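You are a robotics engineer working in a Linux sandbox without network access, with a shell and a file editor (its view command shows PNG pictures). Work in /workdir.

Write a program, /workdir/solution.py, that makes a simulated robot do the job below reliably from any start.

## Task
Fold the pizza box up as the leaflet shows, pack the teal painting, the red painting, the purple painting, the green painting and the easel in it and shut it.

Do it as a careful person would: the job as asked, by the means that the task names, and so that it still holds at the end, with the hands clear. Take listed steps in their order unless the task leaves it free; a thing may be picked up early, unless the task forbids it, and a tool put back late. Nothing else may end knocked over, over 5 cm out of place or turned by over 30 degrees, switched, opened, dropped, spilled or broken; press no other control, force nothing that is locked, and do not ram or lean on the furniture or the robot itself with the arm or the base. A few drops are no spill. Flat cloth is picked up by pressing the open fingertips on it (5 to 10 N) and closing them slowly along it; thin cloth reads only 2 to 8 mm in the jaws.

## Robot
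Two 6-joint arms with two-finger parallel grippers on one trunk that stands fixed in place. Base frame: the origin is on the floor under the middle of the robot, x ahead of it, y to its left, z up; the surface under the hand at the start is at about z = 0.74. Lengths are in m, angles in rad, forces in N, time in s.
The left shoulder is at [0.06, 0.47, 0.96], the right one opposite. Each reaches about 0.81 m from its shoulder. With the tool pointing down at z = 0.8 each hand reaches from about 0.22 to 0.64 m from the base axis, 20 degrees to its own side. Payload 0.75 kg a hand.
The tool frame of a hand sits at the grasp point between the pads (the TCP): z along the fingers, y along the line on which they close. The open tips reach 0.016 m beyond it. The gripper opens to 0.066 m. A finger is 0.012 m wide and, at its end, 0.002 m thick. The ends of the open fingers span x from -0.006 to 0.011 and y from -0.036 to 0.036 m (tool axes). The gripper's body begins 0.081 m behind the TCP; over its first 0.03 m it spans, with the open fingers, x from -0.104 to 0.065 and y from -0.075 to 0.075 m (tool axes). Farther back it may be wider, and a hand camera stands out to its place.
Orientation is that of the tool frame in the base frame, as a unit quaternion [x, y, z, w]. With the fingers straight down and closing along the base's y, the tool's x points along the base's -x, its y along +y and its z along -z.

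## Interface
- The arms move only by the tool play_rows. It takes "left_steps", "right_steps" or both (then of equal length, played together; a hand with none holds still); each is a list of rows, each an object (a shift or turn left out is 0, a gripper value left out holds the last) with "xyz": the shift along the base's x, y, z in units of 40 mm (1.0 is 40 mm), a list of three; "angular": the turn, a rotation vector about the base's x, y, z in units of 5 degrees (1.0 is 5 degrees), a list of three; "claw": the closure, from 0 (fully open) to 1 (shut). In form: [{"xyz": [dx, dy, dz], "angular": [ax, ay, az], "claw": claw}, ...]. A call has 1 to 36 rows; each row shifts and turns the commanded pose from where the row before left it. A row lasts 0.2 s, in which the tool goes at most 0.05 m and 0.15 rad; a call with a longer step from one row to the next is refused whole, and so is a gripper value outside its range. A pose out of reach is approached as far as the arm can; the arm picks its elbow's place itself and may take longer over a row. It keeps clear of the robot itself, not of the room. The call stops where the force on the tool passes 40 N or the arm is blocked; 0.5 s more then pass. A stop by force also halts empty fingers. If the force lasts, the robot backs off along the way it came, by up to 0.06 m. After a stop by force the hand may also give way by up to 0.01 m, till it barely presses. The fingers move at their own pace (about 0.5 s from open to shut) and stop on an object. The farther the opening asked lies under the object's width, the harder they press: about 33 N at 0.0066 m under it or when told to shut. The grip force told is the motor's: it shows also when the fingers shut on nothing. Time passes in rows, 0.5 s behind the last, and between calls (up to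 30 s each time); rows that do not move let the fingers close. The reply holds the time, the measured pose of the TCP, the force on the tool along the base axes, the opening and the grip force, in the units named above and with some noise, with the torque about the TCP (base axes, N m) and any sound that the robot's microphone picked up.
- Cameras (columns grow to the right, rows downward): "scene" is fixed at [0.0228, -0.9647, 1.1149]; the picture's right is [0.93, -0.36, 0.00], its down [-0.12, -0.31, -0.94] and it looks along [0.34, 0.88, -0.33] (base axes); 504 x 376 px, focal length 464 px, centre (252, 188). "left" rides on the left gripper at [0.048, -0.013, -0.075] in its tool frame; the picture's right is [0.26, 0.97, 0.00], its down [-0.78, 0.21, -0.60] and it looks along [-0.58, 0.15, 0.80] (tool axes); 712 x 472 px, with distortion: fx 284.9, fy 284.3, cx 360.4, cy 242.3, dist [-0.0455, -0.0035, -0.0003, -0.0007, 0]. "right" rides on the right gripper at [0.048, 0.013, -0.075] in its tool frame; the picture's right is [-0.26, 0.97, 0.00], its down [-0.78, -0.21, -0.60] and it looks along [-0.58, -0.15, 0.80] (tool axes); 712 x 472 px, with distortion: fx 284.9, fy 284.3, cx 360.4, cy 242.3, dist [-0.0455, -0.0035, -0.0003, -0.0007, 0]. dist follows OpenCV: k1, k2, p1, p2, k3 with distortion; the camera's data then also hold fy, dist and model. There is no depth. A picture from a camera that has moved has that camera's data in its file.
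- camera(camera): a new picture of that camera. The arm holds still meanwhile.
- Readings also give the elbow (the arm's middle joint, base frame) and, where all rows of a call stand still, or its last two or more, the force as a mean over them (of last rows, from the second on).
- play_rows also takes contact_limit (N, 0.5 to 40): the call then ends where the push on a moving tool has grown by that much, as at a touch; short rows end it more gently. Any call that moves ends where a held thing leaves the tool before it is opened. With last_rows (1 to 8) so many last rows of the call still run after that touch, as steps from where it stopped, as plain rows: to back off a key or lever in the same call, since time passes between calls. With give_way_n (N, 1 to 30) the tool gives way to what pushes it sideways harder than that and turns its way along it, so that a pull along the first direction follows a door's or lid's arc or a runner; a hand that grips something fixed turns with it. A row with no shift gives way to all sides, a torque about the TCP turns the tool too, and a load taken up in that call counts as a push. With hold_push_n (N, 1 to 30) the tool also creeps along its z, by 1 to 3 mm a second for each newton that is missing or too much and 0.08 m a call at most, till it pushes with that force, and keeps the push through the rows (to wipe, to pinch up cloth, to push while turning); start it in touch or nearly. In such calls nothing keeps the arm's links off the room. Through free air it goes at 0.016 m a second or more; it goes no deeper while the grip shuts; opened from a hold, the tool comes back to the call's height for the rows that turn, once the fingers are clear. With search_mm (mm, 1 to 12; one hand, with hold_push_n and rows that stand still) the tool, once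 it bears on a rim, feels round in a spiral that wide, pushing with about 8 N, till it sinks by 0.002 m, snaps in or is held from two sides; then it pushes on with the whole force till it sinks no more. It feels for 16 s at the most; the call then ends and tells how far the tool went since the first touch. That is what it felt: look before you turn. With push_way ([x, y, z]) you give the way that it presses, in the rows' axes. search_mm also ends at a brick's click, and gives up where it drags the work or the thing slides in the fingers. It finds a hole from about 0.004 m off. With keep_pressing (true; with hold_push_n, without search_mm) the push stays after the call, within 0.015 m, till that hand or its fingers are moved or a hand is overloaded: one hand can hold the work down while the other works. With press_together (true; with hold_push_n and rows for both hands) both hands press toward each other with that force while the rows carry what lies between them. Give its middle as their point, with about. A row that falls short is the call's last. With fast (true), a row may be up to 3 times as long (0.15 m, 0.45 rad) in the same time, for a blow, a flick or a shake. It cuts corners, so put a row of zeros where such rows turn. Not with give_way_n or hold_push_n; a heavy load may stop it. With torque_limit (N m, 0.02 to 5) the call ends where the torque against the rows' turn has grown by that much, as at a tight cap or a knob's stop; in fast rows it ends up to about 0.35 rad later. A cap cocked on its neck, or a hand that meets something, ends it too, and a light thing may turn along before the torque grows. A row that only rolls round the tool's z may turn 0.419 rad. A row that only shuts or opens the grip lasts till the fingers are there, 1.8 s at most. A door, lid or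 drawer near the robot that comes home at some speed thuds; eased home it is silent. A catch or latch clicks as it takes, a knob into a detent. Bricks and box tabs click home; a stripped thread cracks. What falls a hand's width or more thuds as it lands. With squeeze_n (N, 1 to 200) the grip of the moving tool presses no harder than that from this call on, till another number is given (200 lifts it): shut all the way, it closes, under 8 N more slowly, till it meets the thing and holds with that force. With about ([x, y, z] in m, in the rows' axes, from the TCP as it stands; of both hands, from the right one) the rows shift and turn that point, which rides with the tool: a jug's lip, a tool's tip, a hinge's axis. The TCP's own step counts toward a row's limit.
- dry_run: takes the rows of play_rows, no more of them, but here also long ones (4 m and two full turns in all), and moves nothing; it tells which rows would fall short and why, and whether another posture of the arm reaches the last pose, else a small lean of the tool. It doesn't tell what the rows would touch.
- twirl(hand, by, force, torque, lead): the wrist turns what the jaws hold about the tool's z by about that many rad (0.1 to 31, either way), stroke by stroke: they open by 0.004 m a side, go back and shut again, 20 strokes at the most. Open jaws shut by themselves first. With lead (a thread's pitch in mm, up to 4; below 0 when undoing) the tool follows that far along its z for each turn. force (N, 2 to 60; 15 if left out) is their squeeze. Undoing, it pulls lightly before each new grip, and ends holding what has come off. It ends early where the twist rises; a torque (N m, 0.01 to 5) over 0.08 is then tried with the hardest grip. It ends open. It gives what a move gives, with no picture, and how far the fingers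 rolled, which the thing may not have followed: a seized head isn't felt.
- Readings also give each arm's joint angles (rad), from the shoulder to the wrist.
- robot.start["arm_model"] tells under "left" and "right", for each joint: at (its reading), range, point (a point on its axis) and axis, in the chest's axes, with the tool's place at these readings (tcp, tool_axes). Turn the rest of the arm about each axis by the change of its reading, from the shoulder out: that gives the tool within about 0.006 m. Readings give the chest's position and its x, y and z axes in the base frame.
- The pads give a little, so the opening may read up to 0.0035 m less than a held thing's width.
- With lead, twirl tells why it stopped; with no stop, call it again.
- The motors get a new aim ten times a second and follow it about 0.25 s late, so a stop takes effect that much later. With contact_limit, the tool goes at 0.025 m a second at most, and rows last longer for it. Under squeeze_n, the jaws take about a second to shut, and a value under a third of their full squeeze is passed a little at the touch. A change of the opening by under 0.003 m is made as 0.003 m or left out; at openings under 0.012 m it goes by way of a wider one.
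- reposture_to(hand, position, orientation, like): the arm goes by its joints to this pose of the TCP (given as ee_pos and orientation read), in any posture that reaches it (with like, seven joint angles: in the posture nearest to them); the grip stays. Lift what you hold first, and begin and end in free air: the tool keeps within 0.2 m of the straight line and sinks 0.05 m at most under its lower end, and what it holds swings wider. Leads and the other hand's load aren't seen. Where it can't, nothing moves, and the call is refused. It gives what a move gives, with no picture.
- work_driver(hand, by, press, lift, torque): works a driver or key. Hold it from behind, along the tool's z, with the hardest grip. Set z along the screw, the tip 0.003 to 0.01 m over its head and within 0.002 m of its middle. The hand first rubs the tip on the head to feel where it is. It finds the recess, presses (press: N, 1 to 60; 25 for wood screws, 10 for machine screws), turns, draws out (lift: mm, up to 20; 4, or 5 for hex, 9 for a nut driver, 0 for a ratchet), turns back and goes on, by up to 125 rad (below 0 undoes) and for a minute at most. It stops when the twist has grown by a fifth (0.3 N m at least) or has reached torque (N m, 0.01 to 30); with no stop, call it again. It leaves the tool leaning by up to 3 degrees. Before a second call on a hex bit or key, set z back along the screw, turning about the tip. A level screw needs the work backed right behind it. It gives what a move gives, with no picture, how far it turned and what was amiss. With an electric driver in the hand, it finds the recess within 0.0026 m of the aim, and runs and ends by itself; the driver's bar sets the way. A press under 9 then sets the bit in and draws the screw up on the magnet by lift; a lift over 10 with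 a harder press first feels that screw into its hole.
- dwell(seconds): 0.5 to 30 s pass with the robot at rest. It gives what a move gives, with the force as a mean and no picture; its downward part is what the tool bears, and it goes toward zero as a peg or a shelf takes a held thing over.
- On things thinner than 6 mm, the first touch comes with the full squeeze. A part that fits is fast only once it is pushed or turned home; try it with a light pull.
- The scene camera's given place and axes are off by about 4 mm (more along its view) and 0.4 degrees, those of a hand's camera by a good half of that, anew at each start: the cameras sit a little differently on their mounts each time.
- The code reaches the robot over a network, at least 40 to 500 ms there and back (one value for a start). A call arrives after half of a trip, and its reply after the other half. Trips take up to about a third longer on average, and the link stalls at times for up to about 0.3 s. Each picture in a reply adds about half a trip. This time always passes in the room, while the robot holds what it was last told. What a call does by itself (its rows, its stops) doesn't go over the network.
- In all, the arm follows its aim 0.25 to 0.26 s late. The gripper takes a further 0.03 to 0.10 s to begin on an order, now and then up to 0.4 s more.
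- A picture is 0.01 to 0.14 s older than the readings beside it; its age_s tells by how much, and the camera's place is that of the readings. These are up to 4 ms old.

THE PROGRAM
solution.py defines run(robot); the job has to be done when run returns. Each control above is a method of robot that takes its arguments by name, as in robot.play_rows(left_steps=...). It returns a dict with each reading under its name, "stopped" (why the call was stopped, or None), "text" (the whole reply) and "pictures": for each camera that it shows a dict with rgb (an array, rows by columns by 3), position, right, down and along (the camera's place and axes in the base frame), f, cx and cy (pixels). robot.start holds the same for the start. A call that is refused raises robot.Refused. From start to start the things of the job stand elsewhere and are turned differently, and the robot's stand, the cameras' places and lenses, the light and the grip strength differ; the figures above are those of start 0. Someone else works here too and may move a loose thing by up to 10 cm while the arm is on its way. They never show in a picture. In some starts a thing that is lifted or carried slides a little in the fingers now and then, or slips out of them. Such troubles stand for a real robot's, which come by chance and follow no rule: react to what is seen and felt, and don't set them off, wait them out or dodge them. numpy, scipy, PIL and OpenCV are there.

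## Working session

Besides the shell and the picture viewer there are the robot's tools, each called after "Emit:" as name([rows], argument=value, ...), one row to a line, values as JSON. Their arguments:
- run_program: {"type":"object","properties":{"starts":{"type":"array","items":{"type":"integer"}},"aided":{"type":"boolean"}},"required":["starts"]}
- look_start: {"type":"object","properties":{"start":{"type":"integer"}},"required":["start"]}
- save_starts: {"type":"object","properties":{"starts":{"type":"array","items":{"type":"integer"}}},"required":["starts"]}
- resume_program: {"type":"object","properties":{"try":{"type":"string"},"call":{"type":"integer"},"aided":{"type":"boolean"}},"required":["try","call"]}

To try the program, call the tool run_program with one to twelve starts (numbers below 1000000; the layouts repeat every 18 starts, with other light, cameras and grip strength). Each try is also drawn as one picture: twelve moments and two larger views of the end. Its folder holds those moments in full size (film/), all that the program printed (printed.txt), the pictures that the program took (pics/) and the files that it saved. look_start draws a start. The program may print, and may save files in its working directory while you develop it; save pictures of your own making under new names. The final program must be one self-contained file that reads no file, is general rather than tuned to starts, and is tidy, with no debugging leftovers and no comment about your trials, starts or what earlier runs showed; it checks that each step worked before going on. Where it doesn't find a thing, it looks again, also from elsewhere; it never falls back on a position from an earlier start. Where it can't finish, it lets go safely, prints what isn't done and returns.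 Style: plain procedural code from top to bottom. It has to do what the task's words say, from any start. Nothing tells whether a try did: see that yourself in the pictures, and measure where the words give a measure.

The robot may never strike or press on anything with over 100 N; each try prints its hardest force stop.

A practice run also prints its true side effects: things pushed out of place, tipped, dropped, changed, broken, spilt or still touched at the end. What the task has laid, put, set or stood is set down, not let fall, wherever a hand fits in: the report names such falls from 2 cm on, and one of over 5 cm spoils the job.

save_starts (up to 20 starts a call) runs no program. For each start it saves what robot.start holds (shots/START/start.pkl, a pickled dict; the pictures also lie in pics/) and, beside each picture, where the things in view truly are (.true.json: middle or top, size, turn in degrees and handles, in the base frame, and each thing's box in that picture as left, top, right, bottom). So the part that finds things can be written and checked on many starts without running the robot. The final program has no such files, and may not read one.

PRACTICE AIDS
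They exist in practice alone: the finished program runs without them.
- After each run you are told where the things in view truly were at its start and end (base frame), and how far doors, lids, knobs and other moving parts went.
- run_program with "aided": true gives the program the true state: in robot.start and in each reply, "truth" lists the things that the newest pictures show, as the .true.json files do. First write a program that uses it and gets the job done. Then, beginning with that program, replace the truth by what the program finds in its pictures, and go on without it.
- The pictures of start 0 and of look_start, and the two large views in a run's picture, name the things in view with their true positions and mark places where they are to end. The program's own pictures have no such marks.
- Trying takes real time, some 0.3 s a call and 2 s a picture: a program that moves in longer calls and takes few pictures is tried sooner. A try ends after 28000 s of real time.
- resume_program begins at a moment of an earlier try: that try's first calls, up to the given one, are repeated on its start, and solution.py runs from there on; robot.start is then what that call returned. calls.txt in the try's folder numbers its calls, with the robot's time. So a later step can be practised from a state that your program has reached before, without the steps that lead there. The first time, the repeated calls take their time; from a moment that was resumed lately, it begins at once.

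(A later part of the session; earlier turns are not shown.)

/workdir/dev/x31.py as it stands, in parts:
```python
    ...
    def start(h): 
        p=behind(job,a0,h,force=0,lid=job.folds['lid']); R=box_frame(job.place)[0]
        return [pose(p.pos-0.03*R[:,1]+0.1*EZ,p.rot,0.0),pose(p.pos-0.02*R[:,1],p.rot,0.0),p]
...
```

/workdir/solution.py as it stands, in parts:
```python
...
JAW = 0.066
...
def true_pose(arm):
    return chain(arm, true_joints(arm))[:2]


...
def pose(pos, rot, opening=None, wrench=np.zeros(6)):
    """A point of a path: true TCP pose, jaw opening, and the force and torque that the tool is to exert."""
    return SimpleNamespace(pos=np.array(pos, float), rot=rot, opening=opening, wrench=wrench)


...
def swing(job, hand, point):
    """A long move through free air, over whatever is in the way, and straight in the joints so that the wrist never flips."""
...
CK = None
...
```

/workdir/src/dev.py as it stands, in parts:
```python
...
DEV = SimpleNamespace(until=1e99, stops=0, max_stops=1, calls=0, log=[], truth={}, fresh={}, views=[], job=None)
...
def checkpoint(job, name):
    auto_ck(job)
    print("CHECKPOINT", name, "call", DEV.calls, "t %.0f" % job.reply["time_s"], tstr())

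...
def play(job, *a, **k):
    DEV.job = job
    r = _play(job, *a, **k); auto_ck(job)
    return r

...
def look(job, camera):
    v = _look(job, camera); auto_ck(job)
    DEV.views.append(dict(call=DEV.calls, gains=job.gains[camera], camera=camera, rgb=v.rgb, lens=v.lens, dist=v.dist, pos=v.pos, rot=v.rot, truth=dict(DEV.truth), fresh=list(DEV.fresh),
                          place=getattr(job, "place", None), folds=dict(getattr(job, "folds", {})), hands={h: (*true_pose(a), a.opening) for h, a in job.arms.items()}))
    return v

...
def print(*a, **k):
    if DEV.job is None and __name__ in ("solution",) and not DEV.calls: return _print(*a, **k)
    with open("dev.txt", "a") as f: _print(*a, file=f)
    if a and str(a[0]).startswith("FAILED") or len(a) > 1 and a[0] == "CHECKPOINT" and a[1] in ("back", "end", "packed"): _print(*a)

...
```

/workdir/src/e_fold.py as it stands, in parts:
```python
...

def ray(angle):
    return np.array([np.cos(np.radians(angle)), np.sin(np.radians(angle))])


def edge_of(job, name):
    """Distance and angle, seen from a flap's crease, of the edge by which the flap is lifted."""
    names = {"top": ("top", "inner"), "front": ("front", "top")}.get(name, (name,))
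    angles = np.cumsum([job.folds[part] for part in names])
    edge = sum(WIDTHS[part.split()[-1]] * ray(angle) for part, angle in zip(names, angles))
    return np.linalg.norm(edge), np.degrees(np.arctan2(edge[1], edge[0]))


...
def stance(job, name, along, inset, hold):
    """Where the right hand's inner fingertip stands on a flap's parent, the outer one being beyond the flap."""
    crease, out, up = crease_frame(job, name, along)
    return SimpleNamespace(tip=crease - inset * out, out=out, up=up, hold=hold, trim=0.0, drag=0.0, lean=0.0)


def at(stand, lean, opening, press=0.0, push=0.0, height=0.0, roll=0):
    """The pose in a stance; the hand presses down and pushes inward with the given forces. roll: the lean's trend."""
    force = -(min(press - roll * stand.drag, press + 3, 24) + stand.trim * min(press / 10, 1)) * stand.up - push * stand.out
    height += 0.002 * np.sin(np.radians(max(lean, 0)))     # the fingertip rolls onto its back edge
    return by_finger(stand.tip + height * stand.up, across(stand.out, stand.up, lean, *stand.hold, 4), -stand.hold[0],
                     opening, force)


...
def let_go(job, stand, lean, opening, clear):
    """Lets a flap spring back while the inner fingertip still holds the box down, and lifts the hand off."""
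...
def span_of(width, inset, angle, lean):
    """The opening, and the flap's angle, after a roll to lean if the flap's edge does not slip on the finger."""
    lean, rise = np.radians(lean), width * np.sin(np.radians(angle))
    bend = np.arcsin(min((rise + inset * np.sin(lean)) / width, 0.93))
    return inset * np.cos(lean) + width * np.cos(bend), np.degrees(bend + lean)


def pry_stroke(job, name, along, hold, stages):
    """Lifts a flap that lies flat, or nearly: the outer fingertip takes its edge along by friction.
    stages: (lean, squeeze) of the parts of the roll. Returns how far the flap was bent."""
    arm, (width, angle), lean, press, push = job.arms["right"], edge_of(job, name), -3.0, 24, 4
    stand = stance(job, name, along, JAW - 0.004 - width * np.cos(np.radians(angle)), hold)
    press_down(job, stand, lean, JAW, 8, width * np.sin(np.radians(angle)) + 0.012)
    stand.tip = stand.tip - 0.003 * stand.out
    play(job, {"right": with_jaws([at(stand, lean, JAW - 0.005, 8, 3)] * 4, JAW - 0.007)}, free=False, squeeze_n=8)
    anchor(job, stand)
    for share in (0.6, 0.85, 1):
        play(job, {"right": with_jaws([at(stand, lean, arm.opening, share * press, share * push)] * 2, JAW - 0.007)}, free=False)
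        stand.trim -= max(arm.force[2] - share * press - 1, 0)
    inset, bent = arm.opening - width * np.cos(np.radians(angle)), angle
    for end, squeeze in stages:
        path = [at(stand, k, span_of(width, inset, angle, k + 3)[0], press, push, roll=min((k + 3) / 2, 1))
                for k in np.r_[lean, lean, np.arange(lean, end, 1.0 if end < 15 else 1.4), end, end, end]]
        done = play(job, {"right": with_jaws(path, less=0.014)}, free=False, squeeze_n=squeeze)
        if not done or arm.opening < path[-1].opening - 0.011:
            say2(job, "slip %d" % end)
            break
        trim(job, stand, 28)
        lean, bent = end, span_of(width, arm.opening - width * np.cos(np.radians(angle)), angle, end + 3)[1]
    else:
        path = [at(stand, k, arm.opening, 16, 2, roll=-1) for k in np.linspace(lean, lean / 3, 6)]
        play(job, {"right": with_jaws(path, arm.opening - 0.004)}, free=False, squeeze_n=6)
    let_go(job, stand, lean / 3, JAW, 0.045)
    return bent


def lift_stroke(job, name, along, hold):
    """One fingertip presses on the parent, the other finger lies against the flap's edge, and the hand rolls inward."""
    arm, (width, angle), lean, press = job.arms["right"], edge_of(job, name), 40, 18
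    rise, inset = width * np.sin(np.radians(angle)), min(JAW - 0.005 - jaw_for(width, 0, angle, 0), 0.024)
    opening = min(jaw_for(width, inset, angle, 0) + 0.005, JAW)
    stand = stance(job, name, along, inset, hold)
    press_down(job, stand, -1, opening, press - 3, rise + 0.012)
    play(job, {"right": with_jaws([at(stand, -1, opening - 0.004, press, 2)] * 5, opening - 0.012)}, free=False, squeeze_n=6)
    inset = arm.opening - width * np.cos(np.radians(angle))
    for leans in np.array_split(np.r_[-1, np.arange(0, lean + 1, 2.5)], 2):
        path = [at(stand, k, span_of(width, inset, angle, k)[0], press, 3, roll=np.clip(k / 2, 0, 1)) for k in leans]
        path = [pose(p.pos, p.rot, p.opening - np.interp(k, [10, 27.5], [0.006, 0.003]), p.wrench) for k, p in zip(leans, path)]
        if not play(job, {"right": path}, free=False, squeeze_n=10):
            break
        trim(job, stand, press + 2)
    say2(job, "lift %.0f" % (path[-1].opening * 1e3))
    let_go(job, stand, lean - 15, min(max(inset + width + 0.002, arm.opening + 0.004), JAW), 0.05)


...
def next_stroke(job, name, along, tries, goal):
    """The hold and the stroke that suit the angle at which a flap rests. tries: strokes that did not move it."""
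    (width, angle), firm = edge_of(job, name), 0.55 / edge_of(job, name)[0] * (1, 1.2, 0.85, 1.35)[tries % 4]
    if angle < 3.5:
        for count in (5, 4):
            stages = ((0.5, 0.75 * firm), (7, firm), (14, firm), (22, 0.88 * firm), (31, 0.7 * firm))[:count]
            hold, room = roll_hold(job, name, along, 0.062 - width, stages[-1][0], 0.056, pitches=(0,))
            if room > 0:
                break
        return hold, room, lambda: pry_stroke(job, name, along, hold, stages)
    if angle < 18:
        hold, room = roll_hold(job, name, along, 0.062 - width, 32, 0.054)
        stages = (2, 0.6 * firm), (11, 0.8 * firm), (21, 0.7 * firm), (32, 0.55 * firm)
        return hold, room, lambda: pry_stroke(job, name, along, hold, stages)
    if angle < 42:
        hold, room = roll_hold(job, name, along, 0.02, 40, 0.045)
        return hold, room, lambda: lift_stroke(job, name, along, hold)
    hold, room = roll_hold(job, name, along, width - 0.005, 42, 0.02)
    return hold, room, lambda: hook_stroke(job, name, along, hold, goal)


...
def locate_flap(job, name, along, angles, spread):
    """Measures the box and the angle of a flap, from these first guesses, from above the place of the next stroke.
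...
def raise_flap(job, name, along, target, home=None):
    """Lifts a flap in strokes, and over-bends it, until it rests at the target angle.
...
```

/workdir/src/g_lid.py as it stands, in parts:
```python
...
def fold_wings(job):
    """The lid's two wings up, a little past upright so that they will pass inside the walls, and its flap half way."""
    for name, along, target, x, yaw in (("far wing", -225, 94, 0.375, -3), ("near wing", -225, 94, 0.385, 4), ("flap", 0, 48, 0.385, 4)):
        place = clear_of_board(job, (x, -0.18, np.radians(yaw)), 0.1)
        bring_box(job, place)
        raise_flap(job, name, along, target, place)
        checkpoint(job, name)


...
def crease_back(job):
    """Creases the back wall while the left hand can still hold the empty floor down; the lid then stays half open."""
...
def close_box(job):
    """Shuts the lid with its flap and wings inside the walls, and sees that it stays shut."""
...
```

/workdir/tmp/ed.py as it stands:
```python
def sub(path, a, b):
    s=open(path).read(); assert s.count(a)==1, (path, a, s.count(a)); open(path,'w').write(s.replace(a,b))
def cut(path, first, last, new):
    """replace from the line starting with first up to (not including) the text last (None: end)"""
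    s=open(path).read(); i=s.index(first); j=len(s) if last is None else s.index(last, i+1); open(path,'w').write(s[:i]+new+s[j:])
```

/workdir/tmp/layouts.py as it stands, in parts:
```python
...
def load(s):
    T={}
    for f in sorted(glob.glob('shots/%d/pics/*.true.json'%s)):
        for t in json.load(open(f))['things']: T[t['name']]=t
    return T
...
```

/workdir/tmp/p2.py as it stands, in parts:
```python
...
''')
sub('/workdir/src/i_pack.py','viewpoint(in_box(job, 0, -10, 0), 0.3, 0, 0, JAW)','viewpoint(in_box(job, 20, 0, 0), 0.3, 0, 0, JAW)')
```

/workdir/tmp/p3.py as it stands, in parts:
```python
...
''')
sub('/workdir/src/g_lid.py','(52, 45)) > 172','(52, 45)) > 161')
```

```bash
cd /workdir && awk '/CHECKPOINT far wing/{f=1} f' runs/095_start30/dev.txt | cut -c1-190; cat tmp/st.py tmp/st3.py
```

```text
CHECKPOINT far wing call 565 t 1531 351 -176 y-5 t0 | be83,82 w100,0,0
567 locate 350 -178 y-6 err [ 1.5 -1.6 -0.6] n87 s0.96 d1.4 
575 locate 385 -176 y3 err [ 1.4  1.2 -0.3] n256 s0.96 d0.6 nw 0/0
-- near wing (1, 0) 0.13
585 slip 14 [-77 -224 2.7][-118 -223 12.1] op42 gf0 F[-5 1 17] 386 -176 y4 t0 | be83,82 w100,0,0
589 locate 385 -176 y3 err [ 1.5  1.1 -0.4] n240 s0.94 d0.7 nw 1/0
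-- near wing (1, 0) 0.13
599 slip 14 [-76 -224 2.5][-117 -224 12.0] op42 gf0 F[-5 0 14] 385 -176 y4 t0 | be83,82 w100,0,0
603 locate 384 -175 y3 err [ 1.2  1.1 -0.2] n238 s0.93 d0.8 nw 2/0
-- near wing (1, 0) 0.13
616 slip 14 [-75 -223 2.5][-117 -223 12.0] op42 gf0 F[-5 -1 17] 383 -176 y4 t0 | be83,82 w100,0,0
620 locate 382 -176 y3 err [ 1.4  0.9 -0.3] n244 s0.96 d0.8 nw 1/0
-- near wing (1, 0) 0.12
631 slip 14 [-75 -224 2.3][-117 -224 11.7] op43 gf0 F[-5 -1 21] 382 -176 y3 t0 | be83,82 w100,0,0
635 locate 381 -176 y3 err [ 1.   0.5 -0.3] n249 s0.98 d0.9 nw 2/0
-- near wing (1, 0) 0.12
648 slip 14 [-77 -224 2.4][-118 -224 11.9] op42 gf0 F[-6 -1 20] 381 -177 y3 t0 | be83,82 w100,0,0
652 locate 380 -176 y3 err [ 1.4  0.9 -0.4] n240 s0.93 d0.7 nw 2/0
-- near wing (1, 0) 0.12
663 slip 14 [-80 -223 2.5][-122 -223 12.3] op43 gf0 F[-7 -2 20] 380 -177 y3 t0 | be83,82 w100,0,0
667 locate 378 -176 y3 err [ 0.9  1.  -0.3] n245 s0.95 d0.7 nw 2/0
-- near wing (1, 0) 0.11
FAILED the near wing could not be folded up
from tr import *
run,a,b=sys.argv[1],int(sys.argv[2]),int(sys.argv[3]); name=sys.argv[4]
L=pickle.load(open('/workdir/runs/%s/log.pkl'%run,'rb')); cks=pickle.load(open('/workdir/runs/%s/cks.pkl'%run,'rb'))
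for c,n,r,_ in L:
    if a<=c<=b and n=='play_rows' and c in cks:
        d,_,T=pickle.loads(cks[c]); job=SimpleNamespace(**d); DEV.truth=T; DEV.fresh=T; arm=job.arms['right']
        pl,f=gauged(job); R,t=box_frame(pl); p,rr=true_pose(arm); tips=[R.T@(p+rr@[0.004,s*arm.opening/2,TIP]-t)*1e3 for s in (-1,1)]
        z=R.T@rr[:,2]
        print(c,tips[0],tips[1],'op %.1f cmd %.1f gf %.1f'%(arm.opening*1e3,(1-arm.claw)*66,r['right_finger_force']),'F',R.T@arm.force,'lean %.1f %.1f'%(np.degrees(np.arctan2(z[0],-z[2])),np.degrees(np.arctan2(z[1],-z[2]))),'%s %.1f'%(name,f[name]),'lid %.1f back %.1f'%(f['lid'],f['back']))
import pickle,sys,numpy as np
for run,name,out,slip in pickle.load(open('pry.pkl','rb')):
    if sys.argv[1] not in name: continue
    k=next((i for i,o in enumerate(out) if o[7]>6 and o[4]>3),None)
    if k is None: continue
    print(run[-2:],name[0]+name.split()[-1][0],'in%.0f s0 %.1f'%(out[k][8],out[k-1][3]),' | '.join('l%.0f t%.0f s%.1f g%.0f F%.0f'%(o[1:6]) if o[2]>1 or i==0 else 'X' for i,o in enumerate(out[k:k+5]) ),'SLIP' if slip else '')
```

```bash
cd /workdir && awk '/CHECKPOINT near wing/{f=1} f' runs/095_start22/dev.txt | grep -v "seen\|found\| grip \| down \|^-- .* painting\|^-- easel" | cut -c1-190
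```

```text
CHECKPOINT near wing call 534 t 1320 401 -168 y7 t0 | be83,82 w94,95,0
536 locate 404 -170 y7 err [ 1.   1.3 -0.3] n88 s0.79 d1.7 
538 overview 404 -171 y7 err [ 0.8 -0.1 -0. ] n288 s0.81 d0.5 
545 locate 385 -180 y4 err [-0.3  0.3 -0.2] n50 s0.98 d2.4 f -0/0
547 overview 386 -180 y4 err [ 1.5 -0.  -0.1] n249 s0.82 d0.5 f 0/0
-- flap (-1, 0) 0.45
565 locate 385 -176 y4 err [-0.2  0.4 -0.2] n48 s0.98 d2.3 f 17/20
567 overview 387 -176 y4 err [ 1.8 -0.   0. ] n248 s0.82 d0.5 f 20/20
-- flap (-1, 0) 0.45
574 lift 44 [1 -324 27.5][1 -292 1.8] op42 gf0 F[-5 -6 23] 383 -173 y5 t0 | be83,82 w94,95,88
578 locate 384 -177 y4 err [-0.9  0.1 -0.2] n44 s0.86 d3.3 f 46/45
580 overview 386 -176 y4 err [ 1.3  0.2 -0.1] n269 s0.83 d0.5 f 45/45
CHECKPOINT flap call 580 t 1435 383 -173 y5 t0 | be83,82 w94,95,45
582 locate 386 -174 y4 err [ 1.2  2.2 -0.3] n104 s0.87 d1.8 
589 overview 352 -188 y0 err [ 1.8  0.3 -0.1] n264 s0.87 d0.5 b -1/-0 l 1/0 f 44/45
593 hold ((-55, 15), 35, 0) 0.12 [-50 13 7.2][-50 13 7.2] op0 gf20 F[3 -11 14] 348 -185 y1 t0 | be83,82 w94,95,44
598 lifted [5 -159 226.3][5 -157 225.6] op2 gf25 F[-4 -5 -3] 347 -185 y0 t0 | be83,87 w94,95,39 L53,22
605 overview 350 -187 y-0 err [ 1.3  0.7 -0.1] n226 s0.85 d0.5 b 19/20 l 9/8 f 45/44
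609 hold ((-55, 15), 35, 0) 0.13 [-50 14 7.1][-50 14 7.1] op0 gf20 F[-1 3 18] 347 -185 y0 t0 | be83,83 w94,95,44 L20,8
613 upright [3 -69 203.9][3 -69 203.9] op0 gf19 F[-6 -3 0] 347 -184 y0 t0 | be83,89 w94,95,44 L20,20
619 overview 351 -187 y-0 err [1.5 0.7 0. ] n231 s0.86 d0.5 b 33/35 l 11/8 f 43/44
CHECKPOINT back call 619 t 1558 347 -184 y0 t0 | be84,84 w94,95,44 L35,8
662 locate 350 -187 y0 err [ 1.1 -0.4  0.2] n145 s0.95 d0.5 
697 locate 350 -187 y0 err [ 1.1 -0.2  0.2] n148 s0.94 d0.5 
740 locate 350 -187 y0 err [ 1.2 -0.2  0.2] n146 s0.95 d0.5 
780 locate 350 -187 y0 err [ 1.1 -0.3  0.2] n152 s0.95 d0.5 
817 locate 350 -187 y0 err [ 0.9 -0.4  0.2] n146 s0.95 d0.5 
CHECKPOINT packed call 822 t 1933 347 -184 y0 t0 | be84,84 w94,95,44 L35,8
824 overview 350 -187 y0 err [1.1 0.3 0. ] n232 s0.86 d0.5 b 33/35 l 12/8 f 43/44
left (-1, 0) 0.3060224751424281
831 anchor [0 84 50.9][0 84 50.9] op0 gf19 F[0 -1 15] 347 -184 y0 t0 | be84,84 w94,95,44 L35,8
push (-1, 0) 0.4189201486739814
841 ready b90 a150 f44 rho22 gap12.5 c [ 84.6 144. ] e [ 99.5 125.7] B [-95.7  33.9] FL [6.7 1. ] FR [-1.5  2.9] box [-1.4  1.7] t 0
842 155/47 b90 a155 f49 rho18 gap0.9 c [ 84.2 117. ] e [104.3 105.5] B [-95.2  33.4] FL [-0.7  4.4] FR [0.  2.9] box [-1.4  1.5] t 0
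843 158/82 b87 a160 f75 rho17 gap0.5 c [81.  95.7] e [92.9 75.5] B [-96.7  34.3] FL [13.5  4.4] FR [-4.7 -3.4] box [0.1 2.8] t 0
844 160/96 b86 a164 f66 rho5 gap0.5 c [76.7 95.2] e [98.2 66.1] B [-97.4  34.2] FL [11.3  5.7] FR [-8.4 -2.7] box [5.2 0.3] t 0
845 162/102 b86 a167 f66 rho5 gap0.5 c [79.4 85.2] e [99.1 55.3] B [-97.2  34.1] FL [23.5  4.9] FR [-10.   -1.6] box [10.1 -3.7] t 0
846 167/102 b87 a171 f63 rho4 gap0.9 c [82.2 73.6] e [101.3  42.7] B [-96.9  33.9] FL [13.1  6.8] FR [-13.4  -0.7] box [17.7 -8.9] t 0
847 172/101 b90 a177 f33 rho-43 gap-24.1 c [34.6 60.1] e [117.9  37.6] B [-95.9  35.3] FL [5.4 3.5] FR [-1.3 -1.8] box [15.2  4.5] t 0
848 173/100 b90 a178 f27 rho-44 gap-19.9 c [34.7 58.4] e [119.9  40.1] B [-124.2   35.8] FL [-9.   2.8] FR [-0.7 -2.5] box [11.9 35.4] t 0
849 held b91 a178 f25 rho-45 gap-18.7 c [35.1 58.1] e [120.4  40.7] B [-132.1   29.7] FL [-6.7  3.3] FR [-4.7  7.1] box [12.2 36.2] t 0
850 let go b91 a178 f24 rho-32 gap6.2 c [56.4 75.1] e [120.7  41.2] B [-133.3   33.5] FL [-9.9 -5.8] FR [-8.5 18.5] box [13.  37.7] t 0
852 pressed b90 a179 f-1 rho-54 gap1.9 c [28.1 53.9] e [122.8  53.7] B [-134.1   33.1] FL [ 7.3 20.6] FR [-8.4 17.3] box [13.2 34.3] t 0
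855 off b81 a142 f9 rho-12 gap4.9 c [ 25.3 155.7] e [ 74.4 175.2] B [-163.7  114.9] FL [-5.9 -4.5] FR [ 1.1 -5.3] box [13.5 34.7] t 0
858 overview 365 -146 y-11 err [ 0.5  0.6 -0.1] n262 s0.88 d0.6 b 50/52 l 58/55 f 71/15
860 locate 370 -138 y-13 err [ 6.   8.7 -1.7] n44 s0.86 d9.6 
862 overview 365 -148 y-11 err [ 0.7 -1.2 -0.1] n205 s0.65 d0.5 
864 overview 365 -149 y-11 err [ 0.6 -1.6 -0. ] n354 s0.63 d0.3 
  STOP 867 stopped in row 3 (right hand): the force on the tool passed its limit at 44 N (the reading
870 locate 366 -150 y-15 err [ 4.1 -0.1 -1.7] n38 s0.69 d11.5 
872 overview 360 -162 y-13 err [ -1.7 -12.6  -0.3] n179 s0.56 d0.5 
874 overview 362 -155 y-13 err [ 0.2 -5.4 -0.2] n193 s0.35 d0.4 
876 overview 362 -155 y-13 err [ 0.1 -5.6 -0.1] n219 s0.31 d0.5 
878 overview 363 -150 y-13 err [ 1.3 -0.3 -0.2] n354 s0.40 d0.4 
```

```bash
cd /workdir && for d in runs/09[345]_*; do if grep -q " ready b" $d/dev.txt; then echo -n "${d:5} "; grep -E " (ready|155/|158/|160/|162/|167/|172/|173/|held|off)" $d/dev.txt | head -10 | sed -E 's/^[0-9]+ ([a-z0-9/]+) b[0-9]+ a([0-9]+) f(-?[0-9]+) rho(-?[0-9]+).*/a\2f\3r\4/' | tr '\n' ' '; echo; fi; done; grep -h "CHECKPOINT flap" runs/09[45]_*/dev.txt | sed 's/.*w/w/' | tr '\n' ' '; cd tmp; python3 st.py 095_start30 575 586 "near wing"; python3 st.py 095_start30 604 617 "near wing" | tail -8
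```

```text
094_start18   STOP 359 stopped in row 5 (left hand): the held thing left the tool; the commanded pose is now the    STOP 658 stopped in row 6 (right hand): the held thing left the tool; the commanded pose is now the a152f58r15 a157f62r16 a161f80r15 a161f103r12 a164f112r12 a168f124r12 a175f123r12 a176f123r12 
094_start20   STOP 144 stopped in row 8 (right hand): the held thing left the tool; the commanded pose is now the   STOP 281 stopped in row 9 (right hand): the held thing left the tool; the commanded pose is now the   STOP 439 stopped in row 5 (left hand): the held thing left the tool; the commanded pose is now the  a151f47r19 a156f54r17 a160f78r16 a156f104r27 a157f112r28 a162f116r28 a168f114r26 
094_start21   STOP 188 stopped in row 9 (right hand): the held thing left the tool; the commanded pose is now the a149f59r24 a155f63r22 a158f83r22 a156f97r27 a158f108r27 a162f113r28 a167f112r26 a170f110r26   STOP 933 stopped in row 13 (left hand): the held thing left the tool; the commanded pose is now the 
094_start24   STOP 188 stopped in row 9 (right hand): the held thing left the tool; the commanded pose is now the   STOP 317 stopped in row 18 (right hand): the held thing left the tool; the commanded pose is now th   STOP 353 stopped in row 2 (right hand): the held thing left the tool; the commanded pose is now the   STOP 578 stopped in row 10 (right hand): the held thing left the tool; the commanded pose is now th   STOP 579 stopped in row 1 (right hand): the held thing left the tool; the commanded pose is now the a151f44r22 a156f50r22 a158f76r23 a158f91r23 a157f104r28 
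094_start25   STOP 360 stopped in row 3 (left hand): the held thing left the tool; the commanded pose is now the    STOP 364 stopped in row 10 (right hand): the held thing left the tool; the commanded pose is now th a149f58r20 a154f70r20 a158f78r21 a157f94r25 a157f108r28 a162f110r28 a168f109r28 a169f108r27 
094_start29   STOP 346 stopped in row 10 (right hand): the held thing left the tool; the commanded pose is now th a151f59r17 a156f65r18 a159f78r18 a157f96r27 a158f108r28 a162f113r29 a169f110r26 a170f109r26   STOP 835 stopped in row 12 (left hand): the held thing left the tool; the commanded pose is now the 
094_start34   STOP 99 stopped in row 12 (right hand): the held thing left the tool; the commanded pose is now th   STOP 113 stopped in row 11 (right hand): the held thing left the tool; the commanded pose is now th   STOP 339 stopped in row 18 (right hand): the held thing left the tool; the commanded pose is now th   STOP 397 stopped in row 10 (right hand): the held thing left the tool; the commanded pose is now th a151f45r22 a156f56r17 a160f78r17 a160f94r17 a161f114r16 a167f123r16 
095_start19   STOP 112 stopped in row 9 (right hand): the held thing left the tool; the commanded pose is now the a150f54r21 a156f62r20 a160f78r20 a156f101r26 a158f108r26 a163f111r26 a169f110r24 a171f108r24   STOP 846 stopped in row 13 (left hand): the held thing left the tool; the commanded pose is now the 
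095_start22 a150f44r22 a155f49r18 a160f75r17 a164f66r5 a167f66r5 a171f63r4 a177f33r-43 a178f27r-44 a178f25r-45 a142f9r-12 
095_start27 a148f45r25 a155f54r21 a159f81r21 a158f94r21 a160f106r21 a164f115r22 a171f114r22 a172f111r22 a175f112r16 a182f85r-102 
095_start41   STOP 361 stopped in row 4 (left hand): the held thing left the tool; the commanded pose is now the    STOP 362 stopped in row 8 (right hand): the held thing left the tool; the commanded pose is now the a151f61r14 a155f66r19 a159f82r19 a155f104r30 a155f110r31 a162f114r31 a168f113r28 a169f112r28 
095_start44   STOP 200 stopped in row 25 (right hand): the held thing left the tool; the commanded pose is now th   STOP 842 stopped in row 13 (left hand): the held thing left the tool; the commanded pose is now the a152f47r16 a154f58r22 a158f93r21 a155f101r28 a158f107r27 a162f116r27 a170f113r25 a170f113r25 
095_start46 a150f45r21 a156f49r17 a160f69r17 a160f90r15 a158f107r27 a162f116r27 a169f113r26 a170f112r26   STOP 818 stopped in row 16 (left hand): the held thing left the tool; the commanded pose is now the a175f113r17 
095_start49   STOP 148 stopped in row 11 (right hand): the held thing left the tool; the commanded pose is now th   STOP 412 stopped in row 4 (left hand): the held thing left the tool; the commanded pose is now the  a150f59r18 a156f66r18 a160f82r18 a156f103r27 a158f114r28 a162f119r28 a169f117r26 a170f116r26 
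095_start52   STOP 102 stopped in row 12 (right hand): the held thing left the tool; the commanded pose is now th   STOP 103 stopped in row 1 (right hand): the held thing left the tool; the commanded pose is now the   STOP 370 stopped in row 9 (right hand): the held thing left the tool; the commanded pose is now the a150f44r22 a156f50r20 a160f75r19 a159f97r18 a161f108r18 a166f119r18 a172f118r18 
w98,95,58 w90,96,52 w95,96,58 w97,95,44 w93,97,58 w95,95,59 w99,95,48 w95,95,53 w94,95,45 w97,94,45 w96,94,54 w96,98,66 w95,93,61 w95,94,58 w91,94,45 w96,96,59 w97,96,52 w91,94,44 576 [ -81.3 -223.1   92.8] [-147.3 -222.7   93. ] op 66.0 cmd 66.0 gf 0.1 F [ 7.6  1.6 -1.6] lean -0.1 0.0 near wing 0.2 lid 0.1 back -0.2
577 [ -69.8 -224.2    8.8] [-135.7 -223.4    5.1] op 66.0 cmd 66.0 gf 0.1 F [-3.5 -1.7  4.1] lean 3.2 0.2 near wing 0.2 lid 0.1 back -0.2
578 [ -71.8 -224.6    2.8] [-137.6 -223.4   -0.3] op 65.8 cmd 66.0 gf 0.1 F [ 0.2 -0.1  3. ] lean 2.8 -0.2 near wing 0.2 lid 0.1 back -0.2
579 [ -73.1 -223.9    2.8] [-132.  -222.6   -0.4] op 59.0 cmd 59.0 gf 0.1 F [-6.1 -0.5  2.9] lean 3.1 -0.2 near wing 0.1 lid 0.1 back -0.1
580 [ -74.6 -223.9    2.7] [-132.3 -222.4   -0.1] op 57.7 cmd 59.0 gf 0.0 F [-1.1 -1.8  7.1] lean 2.8 -0.2 near wing 0.1 lid 0.1 back -0.1
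581 [ -74.3 -224.     2.6] [-132.2 -222.6   -0.4] op 58.0 cmd 59.0 gf 0.0 F [ 2.  -0.1 17.2] lean 2.9 -0.2 near wing 0.1 lid 0.1 back -0.1
582 [ -74.6 -224.     2.5] [-132.2 -222.5   -0.3] op 57.7 cmd 59.0 gf 0.1 F [ 0.7  0.  17.8] lean 2.7 -0.2 near wing 0.1 lid 0.1 back -0.1
583 [ -76.3 -224.2    2. ] [-131.4 -222.9    2.4] op 55.1 cmd 43.6 gf 8.7 F [-7.7 -1.2 22.7] lean -0.3 -0.1 near wing 4.3 lid 0.0 back -0.1
584 [ -76.1 -224.     2.2] [-130.  -222.7    8.3] op 54.3 cmd 43.3 gf 11.0 F [-10.  -1.  26.] lean -6.5 -0.0 near wing 12.4 lid 0.0 back -0.1
585 [ -76.6 -224.     2.7] [-117.9 -223.3   12.1] op 42.4 cmd 42.5 gf 0.1 F [-4.8  0.7 16.7] lean -12.8 0.1 near wing 0.1 lid 0.0 back -0.0
586 [ -77.6 -224.1    3.3] [-143.3 -223.     6. ] op 65.8 cmd 66.0 gf 0.0 F [ 5.5  1.1 -4.8] lean -2.4 -0.1 near wing 0.1 lid 0.0 back -0.0
610 [ -72.8 -223.7    2.6] [-132.5 -223.2   -0.1] op 59.8 cmd 59.0 gf 2.7 F [-8.9 -1.5  9.9] lean 2.6 -0.0 near wing 0.0 lid 0.0 back -0.0
611 [ -73.8 -223.7    2.4] [-132.5 -223.1   -0.3] op 58.8 cmd 59.0 gf 0.1 F [ 4.7  0.6 13.3] lean 2.7 -0.1 near wing 0.0 lid 0.0 back -0.0
612 [ -74.1 -223.7    2.3] [-132.5 -223.1   -0.4] op 58.5 cmd 59.0 gf 0.0 F [ 1.8 -1.1 18.3] lean 2.7 -0.1 near wing 0.0 lid 0.0 back -0.0
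613 [ -74.4 -223.6    2.2] [-132.5 -223.    -0.3] op 58.2 cmd 59.0 gf 0.0 F [ 1.1  0.5 16.5] lean 2.5 0.2 near wing 0.0 lid 0.0 back -0.0
614 [ -75.2 -223.8    2. ] [-131.4 -223.4    2.7] op 56.2 cmd 44.1 gf 7.7 F [-7.5 -0.3 21.4] lean -0.7 0.3 near wing 4.8 lid 0.0 back -0.0
615 [ -74.8 -223.8    2.2] [-130.  -223.4    8.8] op 55.6 cmd 43.7 gf 11.2 F [-10.2  -1.3  27.5] lean -6.8 0.0 near wing 13.2 lid 0.0 back -0.0
616 [ -75.2 -223.9    2.5] [-116.2 -223.8   12. ] op 42.1 cmd 42.8 gf 0.0 F [-5.5 -0.9 17.2] lean -12.9 -0.1 near wing 0.1 lid 0.0 back -0.0
617 [ -75.4 -222.6    4.2] [-141.3 -222.4    6.7] op 66.0 cmd 66.0 gf 0.1 F [ 5.4  2.3 -4.4] lean -2.2 -0.0 near wing 0.1 lid 0.0 back -0.0
```

```bash
cd /workdir/tmp && cat st2.py; python3 st2.py >/dev/null; python3 st3.py wing | cut -c1-200
```

```text
from tr import *
import re,os
rows=[]
for run in sorted(glob.glob('/workdir/runs/09[45]_*')):
    if not os.path.exists(run+'/dev.txt'): continue
    lines=open(run+'/dev.txt').read().split('\n')
    if not any(l.startswith('-- near wing') for l in lines): continue
    L={c:r for c,n,r,_ in pickle.load(open(run+'/log.pkl','rb')) if n=='play_rows'}; cks=pickle.load(open(run+'/cks.pkl','rb'))
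    for i,l in enumerate(lines):
        m=re.match(r'-- ((far|near) (side|wing)|flap)',l)
        if not m: continue
        name=m[1]; a=int(lines[i-1].split()[0]); b=next((int(x.split()[0]) for x in lines[i+1:] if ' locate ' in x),None)
        if b is None: continue
        out=[]; first=None
        for c in range(a+1,b):
            if c not in L or c not in cks: continue
            d,_,T=pickle.loads(cks[c]); job=SimpleNamespace(**d); DEV.truth=T; DEV.fresh=T; arm=job.arms['right']
            pl,f=gauged(job); p,rr=true_pose(arm)
            if first is None: first=f[name]
            if p[2]>0.785: continue
            j=moved(job,pl,**f); along=0 if 'wing' not in name else -225
            cr,o,up=crease_frame(j,name,along); sg=np.sign(rr[:,1]@o); w=WIDTHS[name.split()[-1]]
            lean=np.degrees(np.arctan2(rr[:,2]@o,-rr[:,2]@up)); th=np.radians(f[name])
            tips=[p+tip_lever(rr,s,arm.opening)-cr for s in (-sg,sg)]; t2=np.array([[t@o,t@up] for t in tips])
            e=np.array([0,-CARD/2])+w*ray(f[name]); s=(e-t2[1])@ray(lean+90)
            out.append((c,lean,f[name],s*1e3,L[c]['right_finger_force'],arm.force[2],t2[0][1]*1e3,(arm.opening-(1-arm.claw)*JAW)*1e3,t2[0][0]*1e3))
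        if first is not None and first<3.5: rows.append((run[-7:],name,out,[x for x in lines[i+1:i+3] if 'slip' in x]))
pickle.dump(rows,open('pry.pkl','wb'))
18 fw in-22 s0 1.6 l0 t4 s1.3 g10 F17 | l6 t14 s0.9 g14 F20 | l14 t25 s0.7 g14 F18 | l22 t37 s-0.0 g12 F24 | l30 t48 s-0.1 g8 F18 
18 nw in-15 s0 1.6 l0 t4 s1.5 g9 F18 | l6 t13 s1.2 g13 F21 | l13 t23 s1.0 g14 F24 | l22 t34 s0.8 g11 F26 | l29 t13 s-20.5 g0 F11 SLIP
20 fw in-17 s0 -0.6 l0 t4 s-1.1 g10 F21 | l7 t13 s-1.2 g11 F17 | l13 t3 s-13.8 g0 F26 | l2 t3 s-3.7 g0 F10 SLIP
20 fw in-20 s0 1.3 l2 t9 s1.3 g9 F19 | l11 t22 s0.7 g9 F19 | l22 t37 s0.4 g7 F19 | l32 t52 s0.1 g6 F24 | l12 t21 s0.6 g10 F19 
20 nw in-21 s0 -0.3 l0 t5 s-0.2 g11 F19 | l6 t14 s-0.2 g15 F24 | l13 t25 s-0.6 g15 F27 | l21 t36 s-0.5 g13 F29 | l29 t14 s-23.4 g0 F9 SLIP
21 fw in-21 s0 1.1 l0 t5 s1.0 g8 F16 | l6 t13 s0.6 g12 F20 | X | X SLIP
21 fw in-20 s0 1.4 l0 t5 s1.0 g11 F17 | l6 t14 s0.8 g15 F19 | l13 t24 s0.5 g15 F26 | l21 t9 s-15.2 g0 F19 | l4 t9 s0.0 g1 F7 SLIP
21 nw in-15 s0 1.2 l0 t4 s0.7 g8 F14 | l6 t13 s1.0 g12 F18 | l13 t22 s0.3 g12 F24 | l21 t32 s0.1 g11 F26 | l30 t45 s-0.0 g9 F30 
24 fw in-22 s0 2.1 l0 t4 s1.9 g8 F18 | l7 t14 s1.4 g13 F22 | l13 t24 s0.8 g12 F18 | l21 t35 s0.4 g11 F23 | l7 t13 s0.5 g9 F22 
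24 nw in-16 s0 1.8 l0 t5 s2.0 g9 F17 | l6 t13 s2.0 g11 F25 | l14 t23 s1.8 g12 F28 | l21 t34 s1.9 g12 F27 | l30 t46 s1.6 g9 F31 
25 fw in-19 s0 -0.1 l-0 t4 s0.0 g9 F14 | l6 t13 s-0.2 g11 F19 | l13 t23 s-0.6 g11 F21 | l22 t34 s-1.2 g11 F22 | l30 t46 s-1.7 g9 F19 
25 nw in-17 s0 0.5 l-0 t4 s0.8 g9 F24 | l6 t13 s0.5 g11 F27 | l13 t23 s0.2 g11 F26 | l21 t34 s0.0 g11 F28 | l30 t46 s0.2 g10 F26 
29 fw in-19 s0 2.8 l0 t4 s2.6 g10 F17 | l6 t14 s2.6 g12 F21 | l13 t24 s2.6 g13 F22 | l21 t36 s2.3 g12 F21 | l7 t11 s0.1 g0 F25 
29 nw in-16 s0 2.1 l1 t4 s1.9 g10 F22 | l7 t13 s1.6 g12 F18 | X | X SLIP
29 nw in-19 s0 1.9 l0 t4 s1.8 g10 F16 | l7 t13 s0.9 g12 F20 | X | X SLIP
29 nw in-20 s0 2.2 l1 t4 s1.9 g13 F17 | l7 t13 s1.3 g14 F25 | l13 t23 s0.7 g16 F28 | l21 t34 s0.1 g13 F33 | l30 t47 s-0.5 g10 F26 
34 fw in-20 s0 2.5 l-0 t4 s2.5 g10 F16 | l6 t14 s2.4 g11 F22 | l13 t24 s2.4 g11 F20 | l21 t36 s1.9 g11 F20 | l30 t49 s1.1 g10 F21 
34 nw in-18 s0 1.8 l1 t5 s1.9 g9 F24 | l7 t13 s1.4 g10 F23 | l14 t23 s1.1 g11 F29 | l21 t34 s0.7 g12 F29 | l31 t47 s0.2 g10 F26 
19 fw in-24 s0 1.5 l0 t4 s1.3 g8 F17 | l6 t14 s0.5 g13 F18 | l13 t24 s0.2 g12 F21 | l21 t36 s-0.4 g10 F20 | l30 t48 s-1.3 g8 F24 
19 nw in-20 s0 1.4 l0 t5 s1.1 g10 F22 | l7 t14 s1.0 g13 F24 | l13 t3 s-12.4 g0 F20 | l2 t3 s-2.4 g0 F-6 SLIP
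19 nw in-16 s0 3.5 l0 t7 s3.2 g11 F20 | l7 t16 s3.0 g14 F22 | l13 t26 s2.7 g14 F25 | l21 t36 s2.7 g12 F28 | l31 t49 s2.3 g9 F28 
22 fw in-20 s0 3.8 l-0 t4 s3.6 g9 F16 | l6 t13 s3.3 g14 F20 | l13 t23 s3.0 g14 F22 | l21 t35 s2.8 g12 F22 | l30 t47 s1.7 g9 F16 
22 nw in-17 s0 2.4 l0 t4 s2.1 g9 F9 | l7 t13 s1.7 g14 F16 | l14 t22 s1.7 g15 F26 | l22 t32 s1.3 g12 F24 | l30 t43 s0.9 g8 F31 
27 fw in-22 s0 3.6 l0 t5 s3.4 g9 F15 | l6 t14 s2.7 g13 F19 | l13 t25 s3.0 g13 F22 | l21 t36 s2.1 g11 F20 | l7 t12 s0.7 g8 F22 
27 nw in-19 s0 2.7 l1 t4 s2.3 g9 F18 | l7 t13 s2.1 g12 F25 | l13 t22 s1.7 g12 F27 | l21 t33 s1.0 g12 F31 | l30 t46 s0.3 g8 F28 
30 fw in-22 s0 2.7 l-0 t4 s2.6 g10 F20 | l6 t14 s2.2 g12 F18 | X | X SLIP
30 fw in-28 s0 1.0 l-0 t0 s0.9 g6 F19 | l17 t2 s-19.1 g0 F16 | l39 t2 s-42.0 g0 F17 | l25 t2 s-28.5 g0 F6 
30 fw in-23 s0 4.0 l-0 t6 s3.7 g12 F19 | l6 t15 s3.0 g15 F21 | l13 t26 s2.8 g13 F21 | l22 t38 s1.9 g11 F23 | l30 t38 s0.1 g6 F13 
30 nw in-17 s0 1.8 l0 t4 s1.9 g9 F23 | l7 t12 s1.2 g11 F26 | X | X SLIP
30 nw in-18 s0 2.5 l0 t4 s2.0 g12 F24 | l7 t13 s1.7 g16 F28 | X | X SLIP
30 nw in-18 s0 1.8 l1 t5 s2.1 g8 F21 | l7 t13 s1.5 g11 F28 | X | X SLIP
30 nw in-19 s0 2.0 l0 t4 s1.9 g11 F19 | l6 t13 s1.8 g16 F24 | X | X SLIP
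30 nw in-17 s0 2.0 l0 t4 s2.0 g10 F19 | l7 t13 s1.7 g12 F22 | X | X SLIP
30 nw in-16 s0 1.8 l1 t4 s2.0 g12 F20 | l7 t13 s1.5 g10 F24 | X | X SLIP
33 fw in-21 s0 2.0 l-0 t4 s1.7 g8 F18 | l7 t14 s1.5 g13 F19 | l13 t24 s1.1 g12 F21 | l21 t35 s0.4 g10 F22 | l30 t47 s-0.5 g9 F20 
33 nw in-20 s0 2.1 l-0 t4 s2.0 g9 F21 | l7 t15 s2.2 g13 F26 | l13 t24 s1.9 g12 F26 | l21 t37 s1.8 g10 F34 | l30 t50 s1.6 g8 F26 
35 fw in-21 s0 0.4 l0 t4 s-0.0 g11 F18 | l7 t14 s-0.1 g12 F21 | X | X SLIP
35 fw in-20 s0 0.3 l-0 t4 s0.4 g11 F14 | l6 t14 s0.1 g12 F20 | l14 t24 s-0.5 g13 F23 | l21 t35 s-1.0 g13 F25 | l8 t12 s-2.5 g0 F20 
35 nw in-17 s0 0.4 l0 t4 s0.4 g11 F20 | l6 t13 s0.4 g13 F21 | l13 t22 s0.1 g13 F24 | l21 t34 s-0.2 g11 F25 | l30 t46 s-0.3 g8 F27 
41 fw in-22 s0 4.0 l0 t5 s3.7 g8 F16 | l6 t14 s3.4 g12 F17 | l13 t25 s2.6 g14 F22 | l21 t36 s2.2 g10 F23 | l29 t20 s-17.2 g0 F21 SLIP
41 nw in-13 s0 1.4 l22 t32 s0.9 g11 F28 | l29 t14 s-17.4 g0 F14 | l7 t14 s0.7 g0 F-6 SLIP
44 fw in-20 s0 4.0 l0 t5 s3.6 g10 F15 | l7 t15 s3.8 g13 F20 | l13 t25 s4.0 g14 F20 | l21 t37 s3.8 g11 F25 | l7 t13 s1.8 g0 F21 
44 nw in-17 s0 2.1 l1 t4 s1.8 g10 F22 | l7 t13 s1.4 g12 F25 | l14 t22 s0.7 g13 F29 | l22 t32 s-0.1 g13 F26 | l30 t43 s-0.9 g8 F27 
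46 fw in-19 s0 0.7 l0 t4 s0.6 g9 F17 | l6 t13 s0.4 g13 F22 | l13 t23 s0.1 g12 F21 | l21 t35 s-0.1 g11 F21 | l30 t47 s-0.8 g9 F20 
46 nw in-19 s0 1.4 l0 t4 s1.6 g10 F21 | l6 t14 s1.3 g13 F28 | l13 t23 s1.1 g12 F30 | l21 t35 s0.8 g11 F25 | l30 t48 s0.2 g10 F29 
49 fw in-20 s0 1.2 l-0 t4 s1.5 g10 F18 | l6 t13 s1.1 g11 F20 | l13 t24 s0.7 g12 F24 | l21 t35 s0.3 g11 F21 | l30 t48 s-0.8 g8 F18 
49 nw in-16 s0 0.9 l0 t4 s1.0 g8 F19 | l6 t13 s1.0 g11 F22 | l13 t2 s-13.2 g0 F19 | l2 t2 s-2.9 g0 F-5 SLIP
49 nw in-18 s0 1.8 l0 t6 s1.8 g10 F18 | l6 t14 s1.7 g12 F19 | l13 t24 s1.5 g13 F24 | l21 t36 s1.8 g11 F26 | l30 t48 s1.1 g8 F24 
50 fw in-22 s0 0.8 l0 t4 s0.6 g8 F16 | l7 t14 s0.4 g13 F21 | l14 t24 s-0.1 g12 F21 | l22 t36 s-0.8 g10 F22 | l8 t15 s-0.5 g7 F18 
50 nw in-19 s0 1.4 l-0 t4 s1.5 g8 F10 | l6 t13 s1.1 g12 F17 | l13 t22 s0.6 g12 F28 | l21 t34 s0.3 g11 F28 | l30 t46 s-0.6 g8 F28 
52 fw in-22 s0 2.8 l0 t5 s2.3 g9 F18 | l6 t14 s2.0 g12 F21 | l13 t24 s1.5 g12 F20 | l22 t36 s0.8 g11 F19 | l30 t48 s-0.0 g8 F20 
52 nw in-18 s0 1.6 l1 t5 s1.5 g8 F22 | l6 t13 s1.4 g12 F23 | l14 t24 s1.4 g12 F28 | l21 t35 s1.1 g10 F30 | l30 t47 s1.1 g9 F30 
```

```bash
cd /workdir/tmp && python3 - <<'EOF'
from ed import *
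E='/workdir/src/e_fold.py'; G='/workdir/src/g_lid.py'; I='/workdir/src/i_pack.py'
sub(E,'def pry_stroke(job, name, along, hold, stages):','def pry_stroke(job, name, along, hold, lean, stages):')
sub(E,'''    stages: (lean, squeeze) of the parts of the roll. Returns how far the flap was bent."""
    arm, (width, angle), lean, press, push = job.arms["right"], edge_of(job, name), -3.0, 24, 4''','''    The hand rolls inward from lean; stages: (lean, squeeze) of the parts of the roll."""
    arm, (width, angle), press, push = job.arms["right"], edge_of(job, name), 24, 4''')
sub(E,'''    inset, bent = arm.opening - width * np.cos(np.radians(angle)), angle
    for end''','''    inset = arm.opening - width * np.cos(np.radians(angle))
    for end''')
sub(E,'''        lean, bent = end, span_of(width, arm.opening - width * np.cos(np.radians(angle)), angle, end + 3)[1]
''','''        lean = end
''')
sub(E,'''    let_go(job, stand, lean / 3, JAW, 0.045)
    return bent
''','''    let_go(job, stand, lean / 3, JAW, 0.045)
''')
sub(E,'''    """The opening, and the flap's angle, after a roll to lean if the flap's edge does not slip on the finger."""''','''    """The opening after a roll to lean, if the flap's edge does not slip on the finger."""''')
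sub(E,'''    return inset * np.cos(lean) + width * np.cos(bend), np.degrees(bend + lean)''','''    return inset * np.cos(lean) + width * np.cos(bend)''')
sub(E,'span_of(width, inset, angle, k + 3)[0]','span_of(width, inset, angle, k + 3)')
sub(E,'span_of(width, inset, angle, k)[0]','span_of(width, inset, angle, k)')
sub(E,'''        return hold, room, lambda: pry_stroke(job, name, along, hold, stages)
    if angle < 18:''','''        return hold, room, lambda: pry_stroke(job, name, along, hold, LEAN0[0], stages)
    if angle < 18:''')
sub(E,'''        return hold, room, lambda: pry_stroke(job, name, along, hold, stages)
    if angle < 42''','''        return hold, room, lambda: pry_stroke(job, name, along, hold, -3, stages)
    if angle < 42''')
sub(E,'def ray(angle):','LEAN0 = [-3]\ndef ray(angle):')
sub(E,'roll=min((k + 3) / 2, 1))','roll=np.clip((k + 3) / 2, 0, 1))')
sub(G,'''so that they will pass inside the walls, and its flap half way."""''','''so that they will pass inside the walls, and its flap most of the way."""''')
sub(G,'("flap", 0, 48, 0.385, 4)','("flap", 0, 68, 0.385, 4)')
EOF
cd /workdir && cat > mkm.sh <<'EOF'
#!/bin/bash
# usage: mkm.sh exp.py RUN:CALL ...   (experiment picks by DEV.key)
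cd /workdir
X=$1; shift
{ cat src/[a-c]_*.py; cat src/[e-y]_*.py; cat src/dev.py
python3 - "$@" <<'EOT'
import pickle,base64,sys
out={}
for a in sys.argv[1:]:
    r,c=a.split(':'); t=float([l for l in open('runs/%s/calls.txt'%r) if l.split()[0]==c][0].split()[1])
    out[t]=(a,base64.b64encode(pickle.load(open('runs/%s/cks.pkl'%r,'rb'))[int(c)]).decode())
print('CKS = %r'%out)
print('''CK = None
_run = run
def run(robot):
    global CK
    DEV.key, CK = CKS[min(CKS, key=lambda t: abs(t - robot.start["time_s"]))]
    _run(robot)''')
EOT
cat $X; } > solution.py
python3 -m py_compile solution.py
EOF
chmod +x mkm.sh; cat > dev/x38.py <<'EOF'
def where(tag):
    t=DEV.fresh.get("red painting"); a=DEV.job.arms["left"]
    print(DEV.calls,tag,"op %.1f"%(a.opening*1e3),a.force,t and (np.array(t["centre"])*1e3,t["yaw"],t["tilt"]))
def experiment(job):
    DEV.max_stops=8
    if "start33" in DEV.key:
        where("start")
        pos, rot = true_pose(job.arms["left"])
        play(job, {"left": [pose(pos, rot, 0.0585)] * 4}, free=False, squeeze_n=200); where("opened")
        look(job,"left"); look(job,"scene"); where("look")
    if "start30" in DEV.key:
        name,along="near wing",-225
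        for lean in (-4.5,-5.5,-3):
            LEAN0[0]=lean
            hold, room, stroke = next_stroke(job, name, along, 0, 0)
            swing(job, "right", at(stance(job, name, along, 0.012, hold), 0, JAW, height=0.09)); stroke()
            if locate_flap(job, name, along, (5,30), 25)>8: break
    if "start22" in DEV.key:
        raise_flap(job,"flap",0,68,job.place); checkpoint(job,"flap")
        crease_back(job); checkpoint(job,"back")
        close_box(job); checkpoint(job,"end")
EOF
./mkm.sh dev/x38.py 095_start33:692 095_start30:575 095_start22:580
```

```text
(no output)
```

Emit:
resume_program(try="095_start33", call=692, aided=true)

```text
start 33: the program ran to its end; ended at 1715 s after 3 calls; force stops 0; side effects: mini red on the floor; mini red was dropped, not set down; red painting was let fall 72 cm into its place; picture: runs/096_start33/film.png
truly, at the start (base frame, m): pizza box middle [0.469, -0.201, 0.741], turned 164.0 degrees; teal painting middle [0.504, 0.084, 0.757], turned 8.0 degrees; pizza box inside top [0.469, -0.202, 0.743], turned 164.0 degrees; red painting middle [0.593, 0.097, 0.757], turned 9.0 degrees; purple painting middle [0.49, 0.179, 0.757], turned 7.0 degrees; green painting middle [0.58, 0.191, 0.757], turned 10.0 degrees; easel middle [0.521, 0.279, 0.758], turned 8.0 degrees; pizza box right side middle [0.353, -0.167, 0.741], turned to 0.0 degrees (shut 90.0, open 0.0); pizza box right front ear middle [0.386, -0.054, 0.741], turned to -0.0 degrees (shut 90.0, open 0.0); pizza box right back ear middle [0.322, -0.278, 0.741], turned to 0.0 degrees (shut 90.0, open 0.0); mini painting board middle [0.535, 0.185, 0.744], turned 8.0 degrees; pizza box front wall middle [0.501, -0.089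, 0.741], turned to -0.0 degrees (shut 90.0, open 0.0); pizza box wall top middle [0.508, -0.063, 0.741], turned to -0.0 degrees (shut 90.0, open 0.0); pizza box inner wall middle [0.516, -0.037, 0.741], turned to 0.0 degrees (shut 90.0, open 0.0); pizza box back wall middle [0.437, -0.312, 0.741], turned to -0.0 degrees (shut 90.0, open 0.0); pizza box right lid wing middle [0.299, -0.391, 0.741], turned to 0.0 degrees (shut 90.0, open 0.0)
truly, at the end (base frame, m): pizza box middle [0.349, -0.179, 0.741], turned -179.0 degrees; teal painting middle [0.407, -0.212, 0.751], turned -88.0 degrees; pizza box inside top [0.349, -0.181, 0.743], turned -179.0 degrees; red painting middle [0.199, 0.008, 0.025], turned -20.0 degrees; purple painting middle [0.49, 0.179, 0.757], turned 7.0 degrees; green painting middle [0.58, 0.191, 0.757], turned 10.0 degrees; easel middle [0.521, 0.279, 0.758], turned 8.0 degrees; pizza box front wall middle [0.346, -0.087, 0.766], turned to 89.4 degrees (shut 90.0, open 0.0); pizza box wall top middle [0.346, -0.091, 0.789], turned to 93.7 degrees (shut 90.0, open 0.0); pizza box inner wall middle [0.347, -0.094, 0.765], turned to 85.5 degrees (shut 90.0, open 0.0); pizza box lid flap middle [0.355, -0.442, 0.901], turned to 48.7 degrees (shut 90.0, open 0.0); pizza box left front ear middle [0.414, -0.089, 0.766], turned to 89.6 degrees (shut 90.0, open 0.0); pizza box right side middle [0.252, -0.181, 0.766], turned to 89.6 degrees (shut 90.0, open 0.0); pizza box right lid wing middle [0.262, -0.369, 0.841], turned to 94.2 degrees (shut 90.0, open 0.0); pizza box lid middle [0.353, -0.376, 0.825], turned to 6.4 degrees (shut 90.0, open 0.0); pizza box left lid wing middle [0.443, -0.364, 0.841], turned to 95.5 degrees (shut 90.0,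 open 0.0)
truly, parts that move: pizza box right side turns from 90 (shut) to 0 (open) degrees: 0 at the start, 0 to 155.8 on the way, 89.6 at the end; pizza box right front ear turns from 90 (shut) to 0 (open) degrees: -0 at the start, -55.1 to 145 on the way, 89.6 at the end; pizza box right back ear turns from 90 (shut) to 0 (open) degrees: 0 at the start, -55.1 to 144.4 on the way, 84.8 at the end; pizza box front wall turns from 90 (shut) to 0 (open) degrees: -0 at the start, -1.4 to 91.5 on the way, 89.4 at the end; pizza box wall top turns from 90 (shut) to 0 (open) degrees: -0 at the start, -0.1 to 98.3 on the way, 93.7 at the end; pizza box inner wall turns from 90 (shut) to 0 (open) degrees: 0 at the start, 0 to 109.6 on the way, 85.5 at the end; pizza box back wall turns from 90 (shut) to 0 (open) degrees: -0 at the start, -0.8 to 55.5 on the way, 34.2 at the end; pizza box right lid wing turns from 90 (shut) to 0 (open) degrees: 0 at the start, 0 to 162 on the way, 94.2 at the end
```

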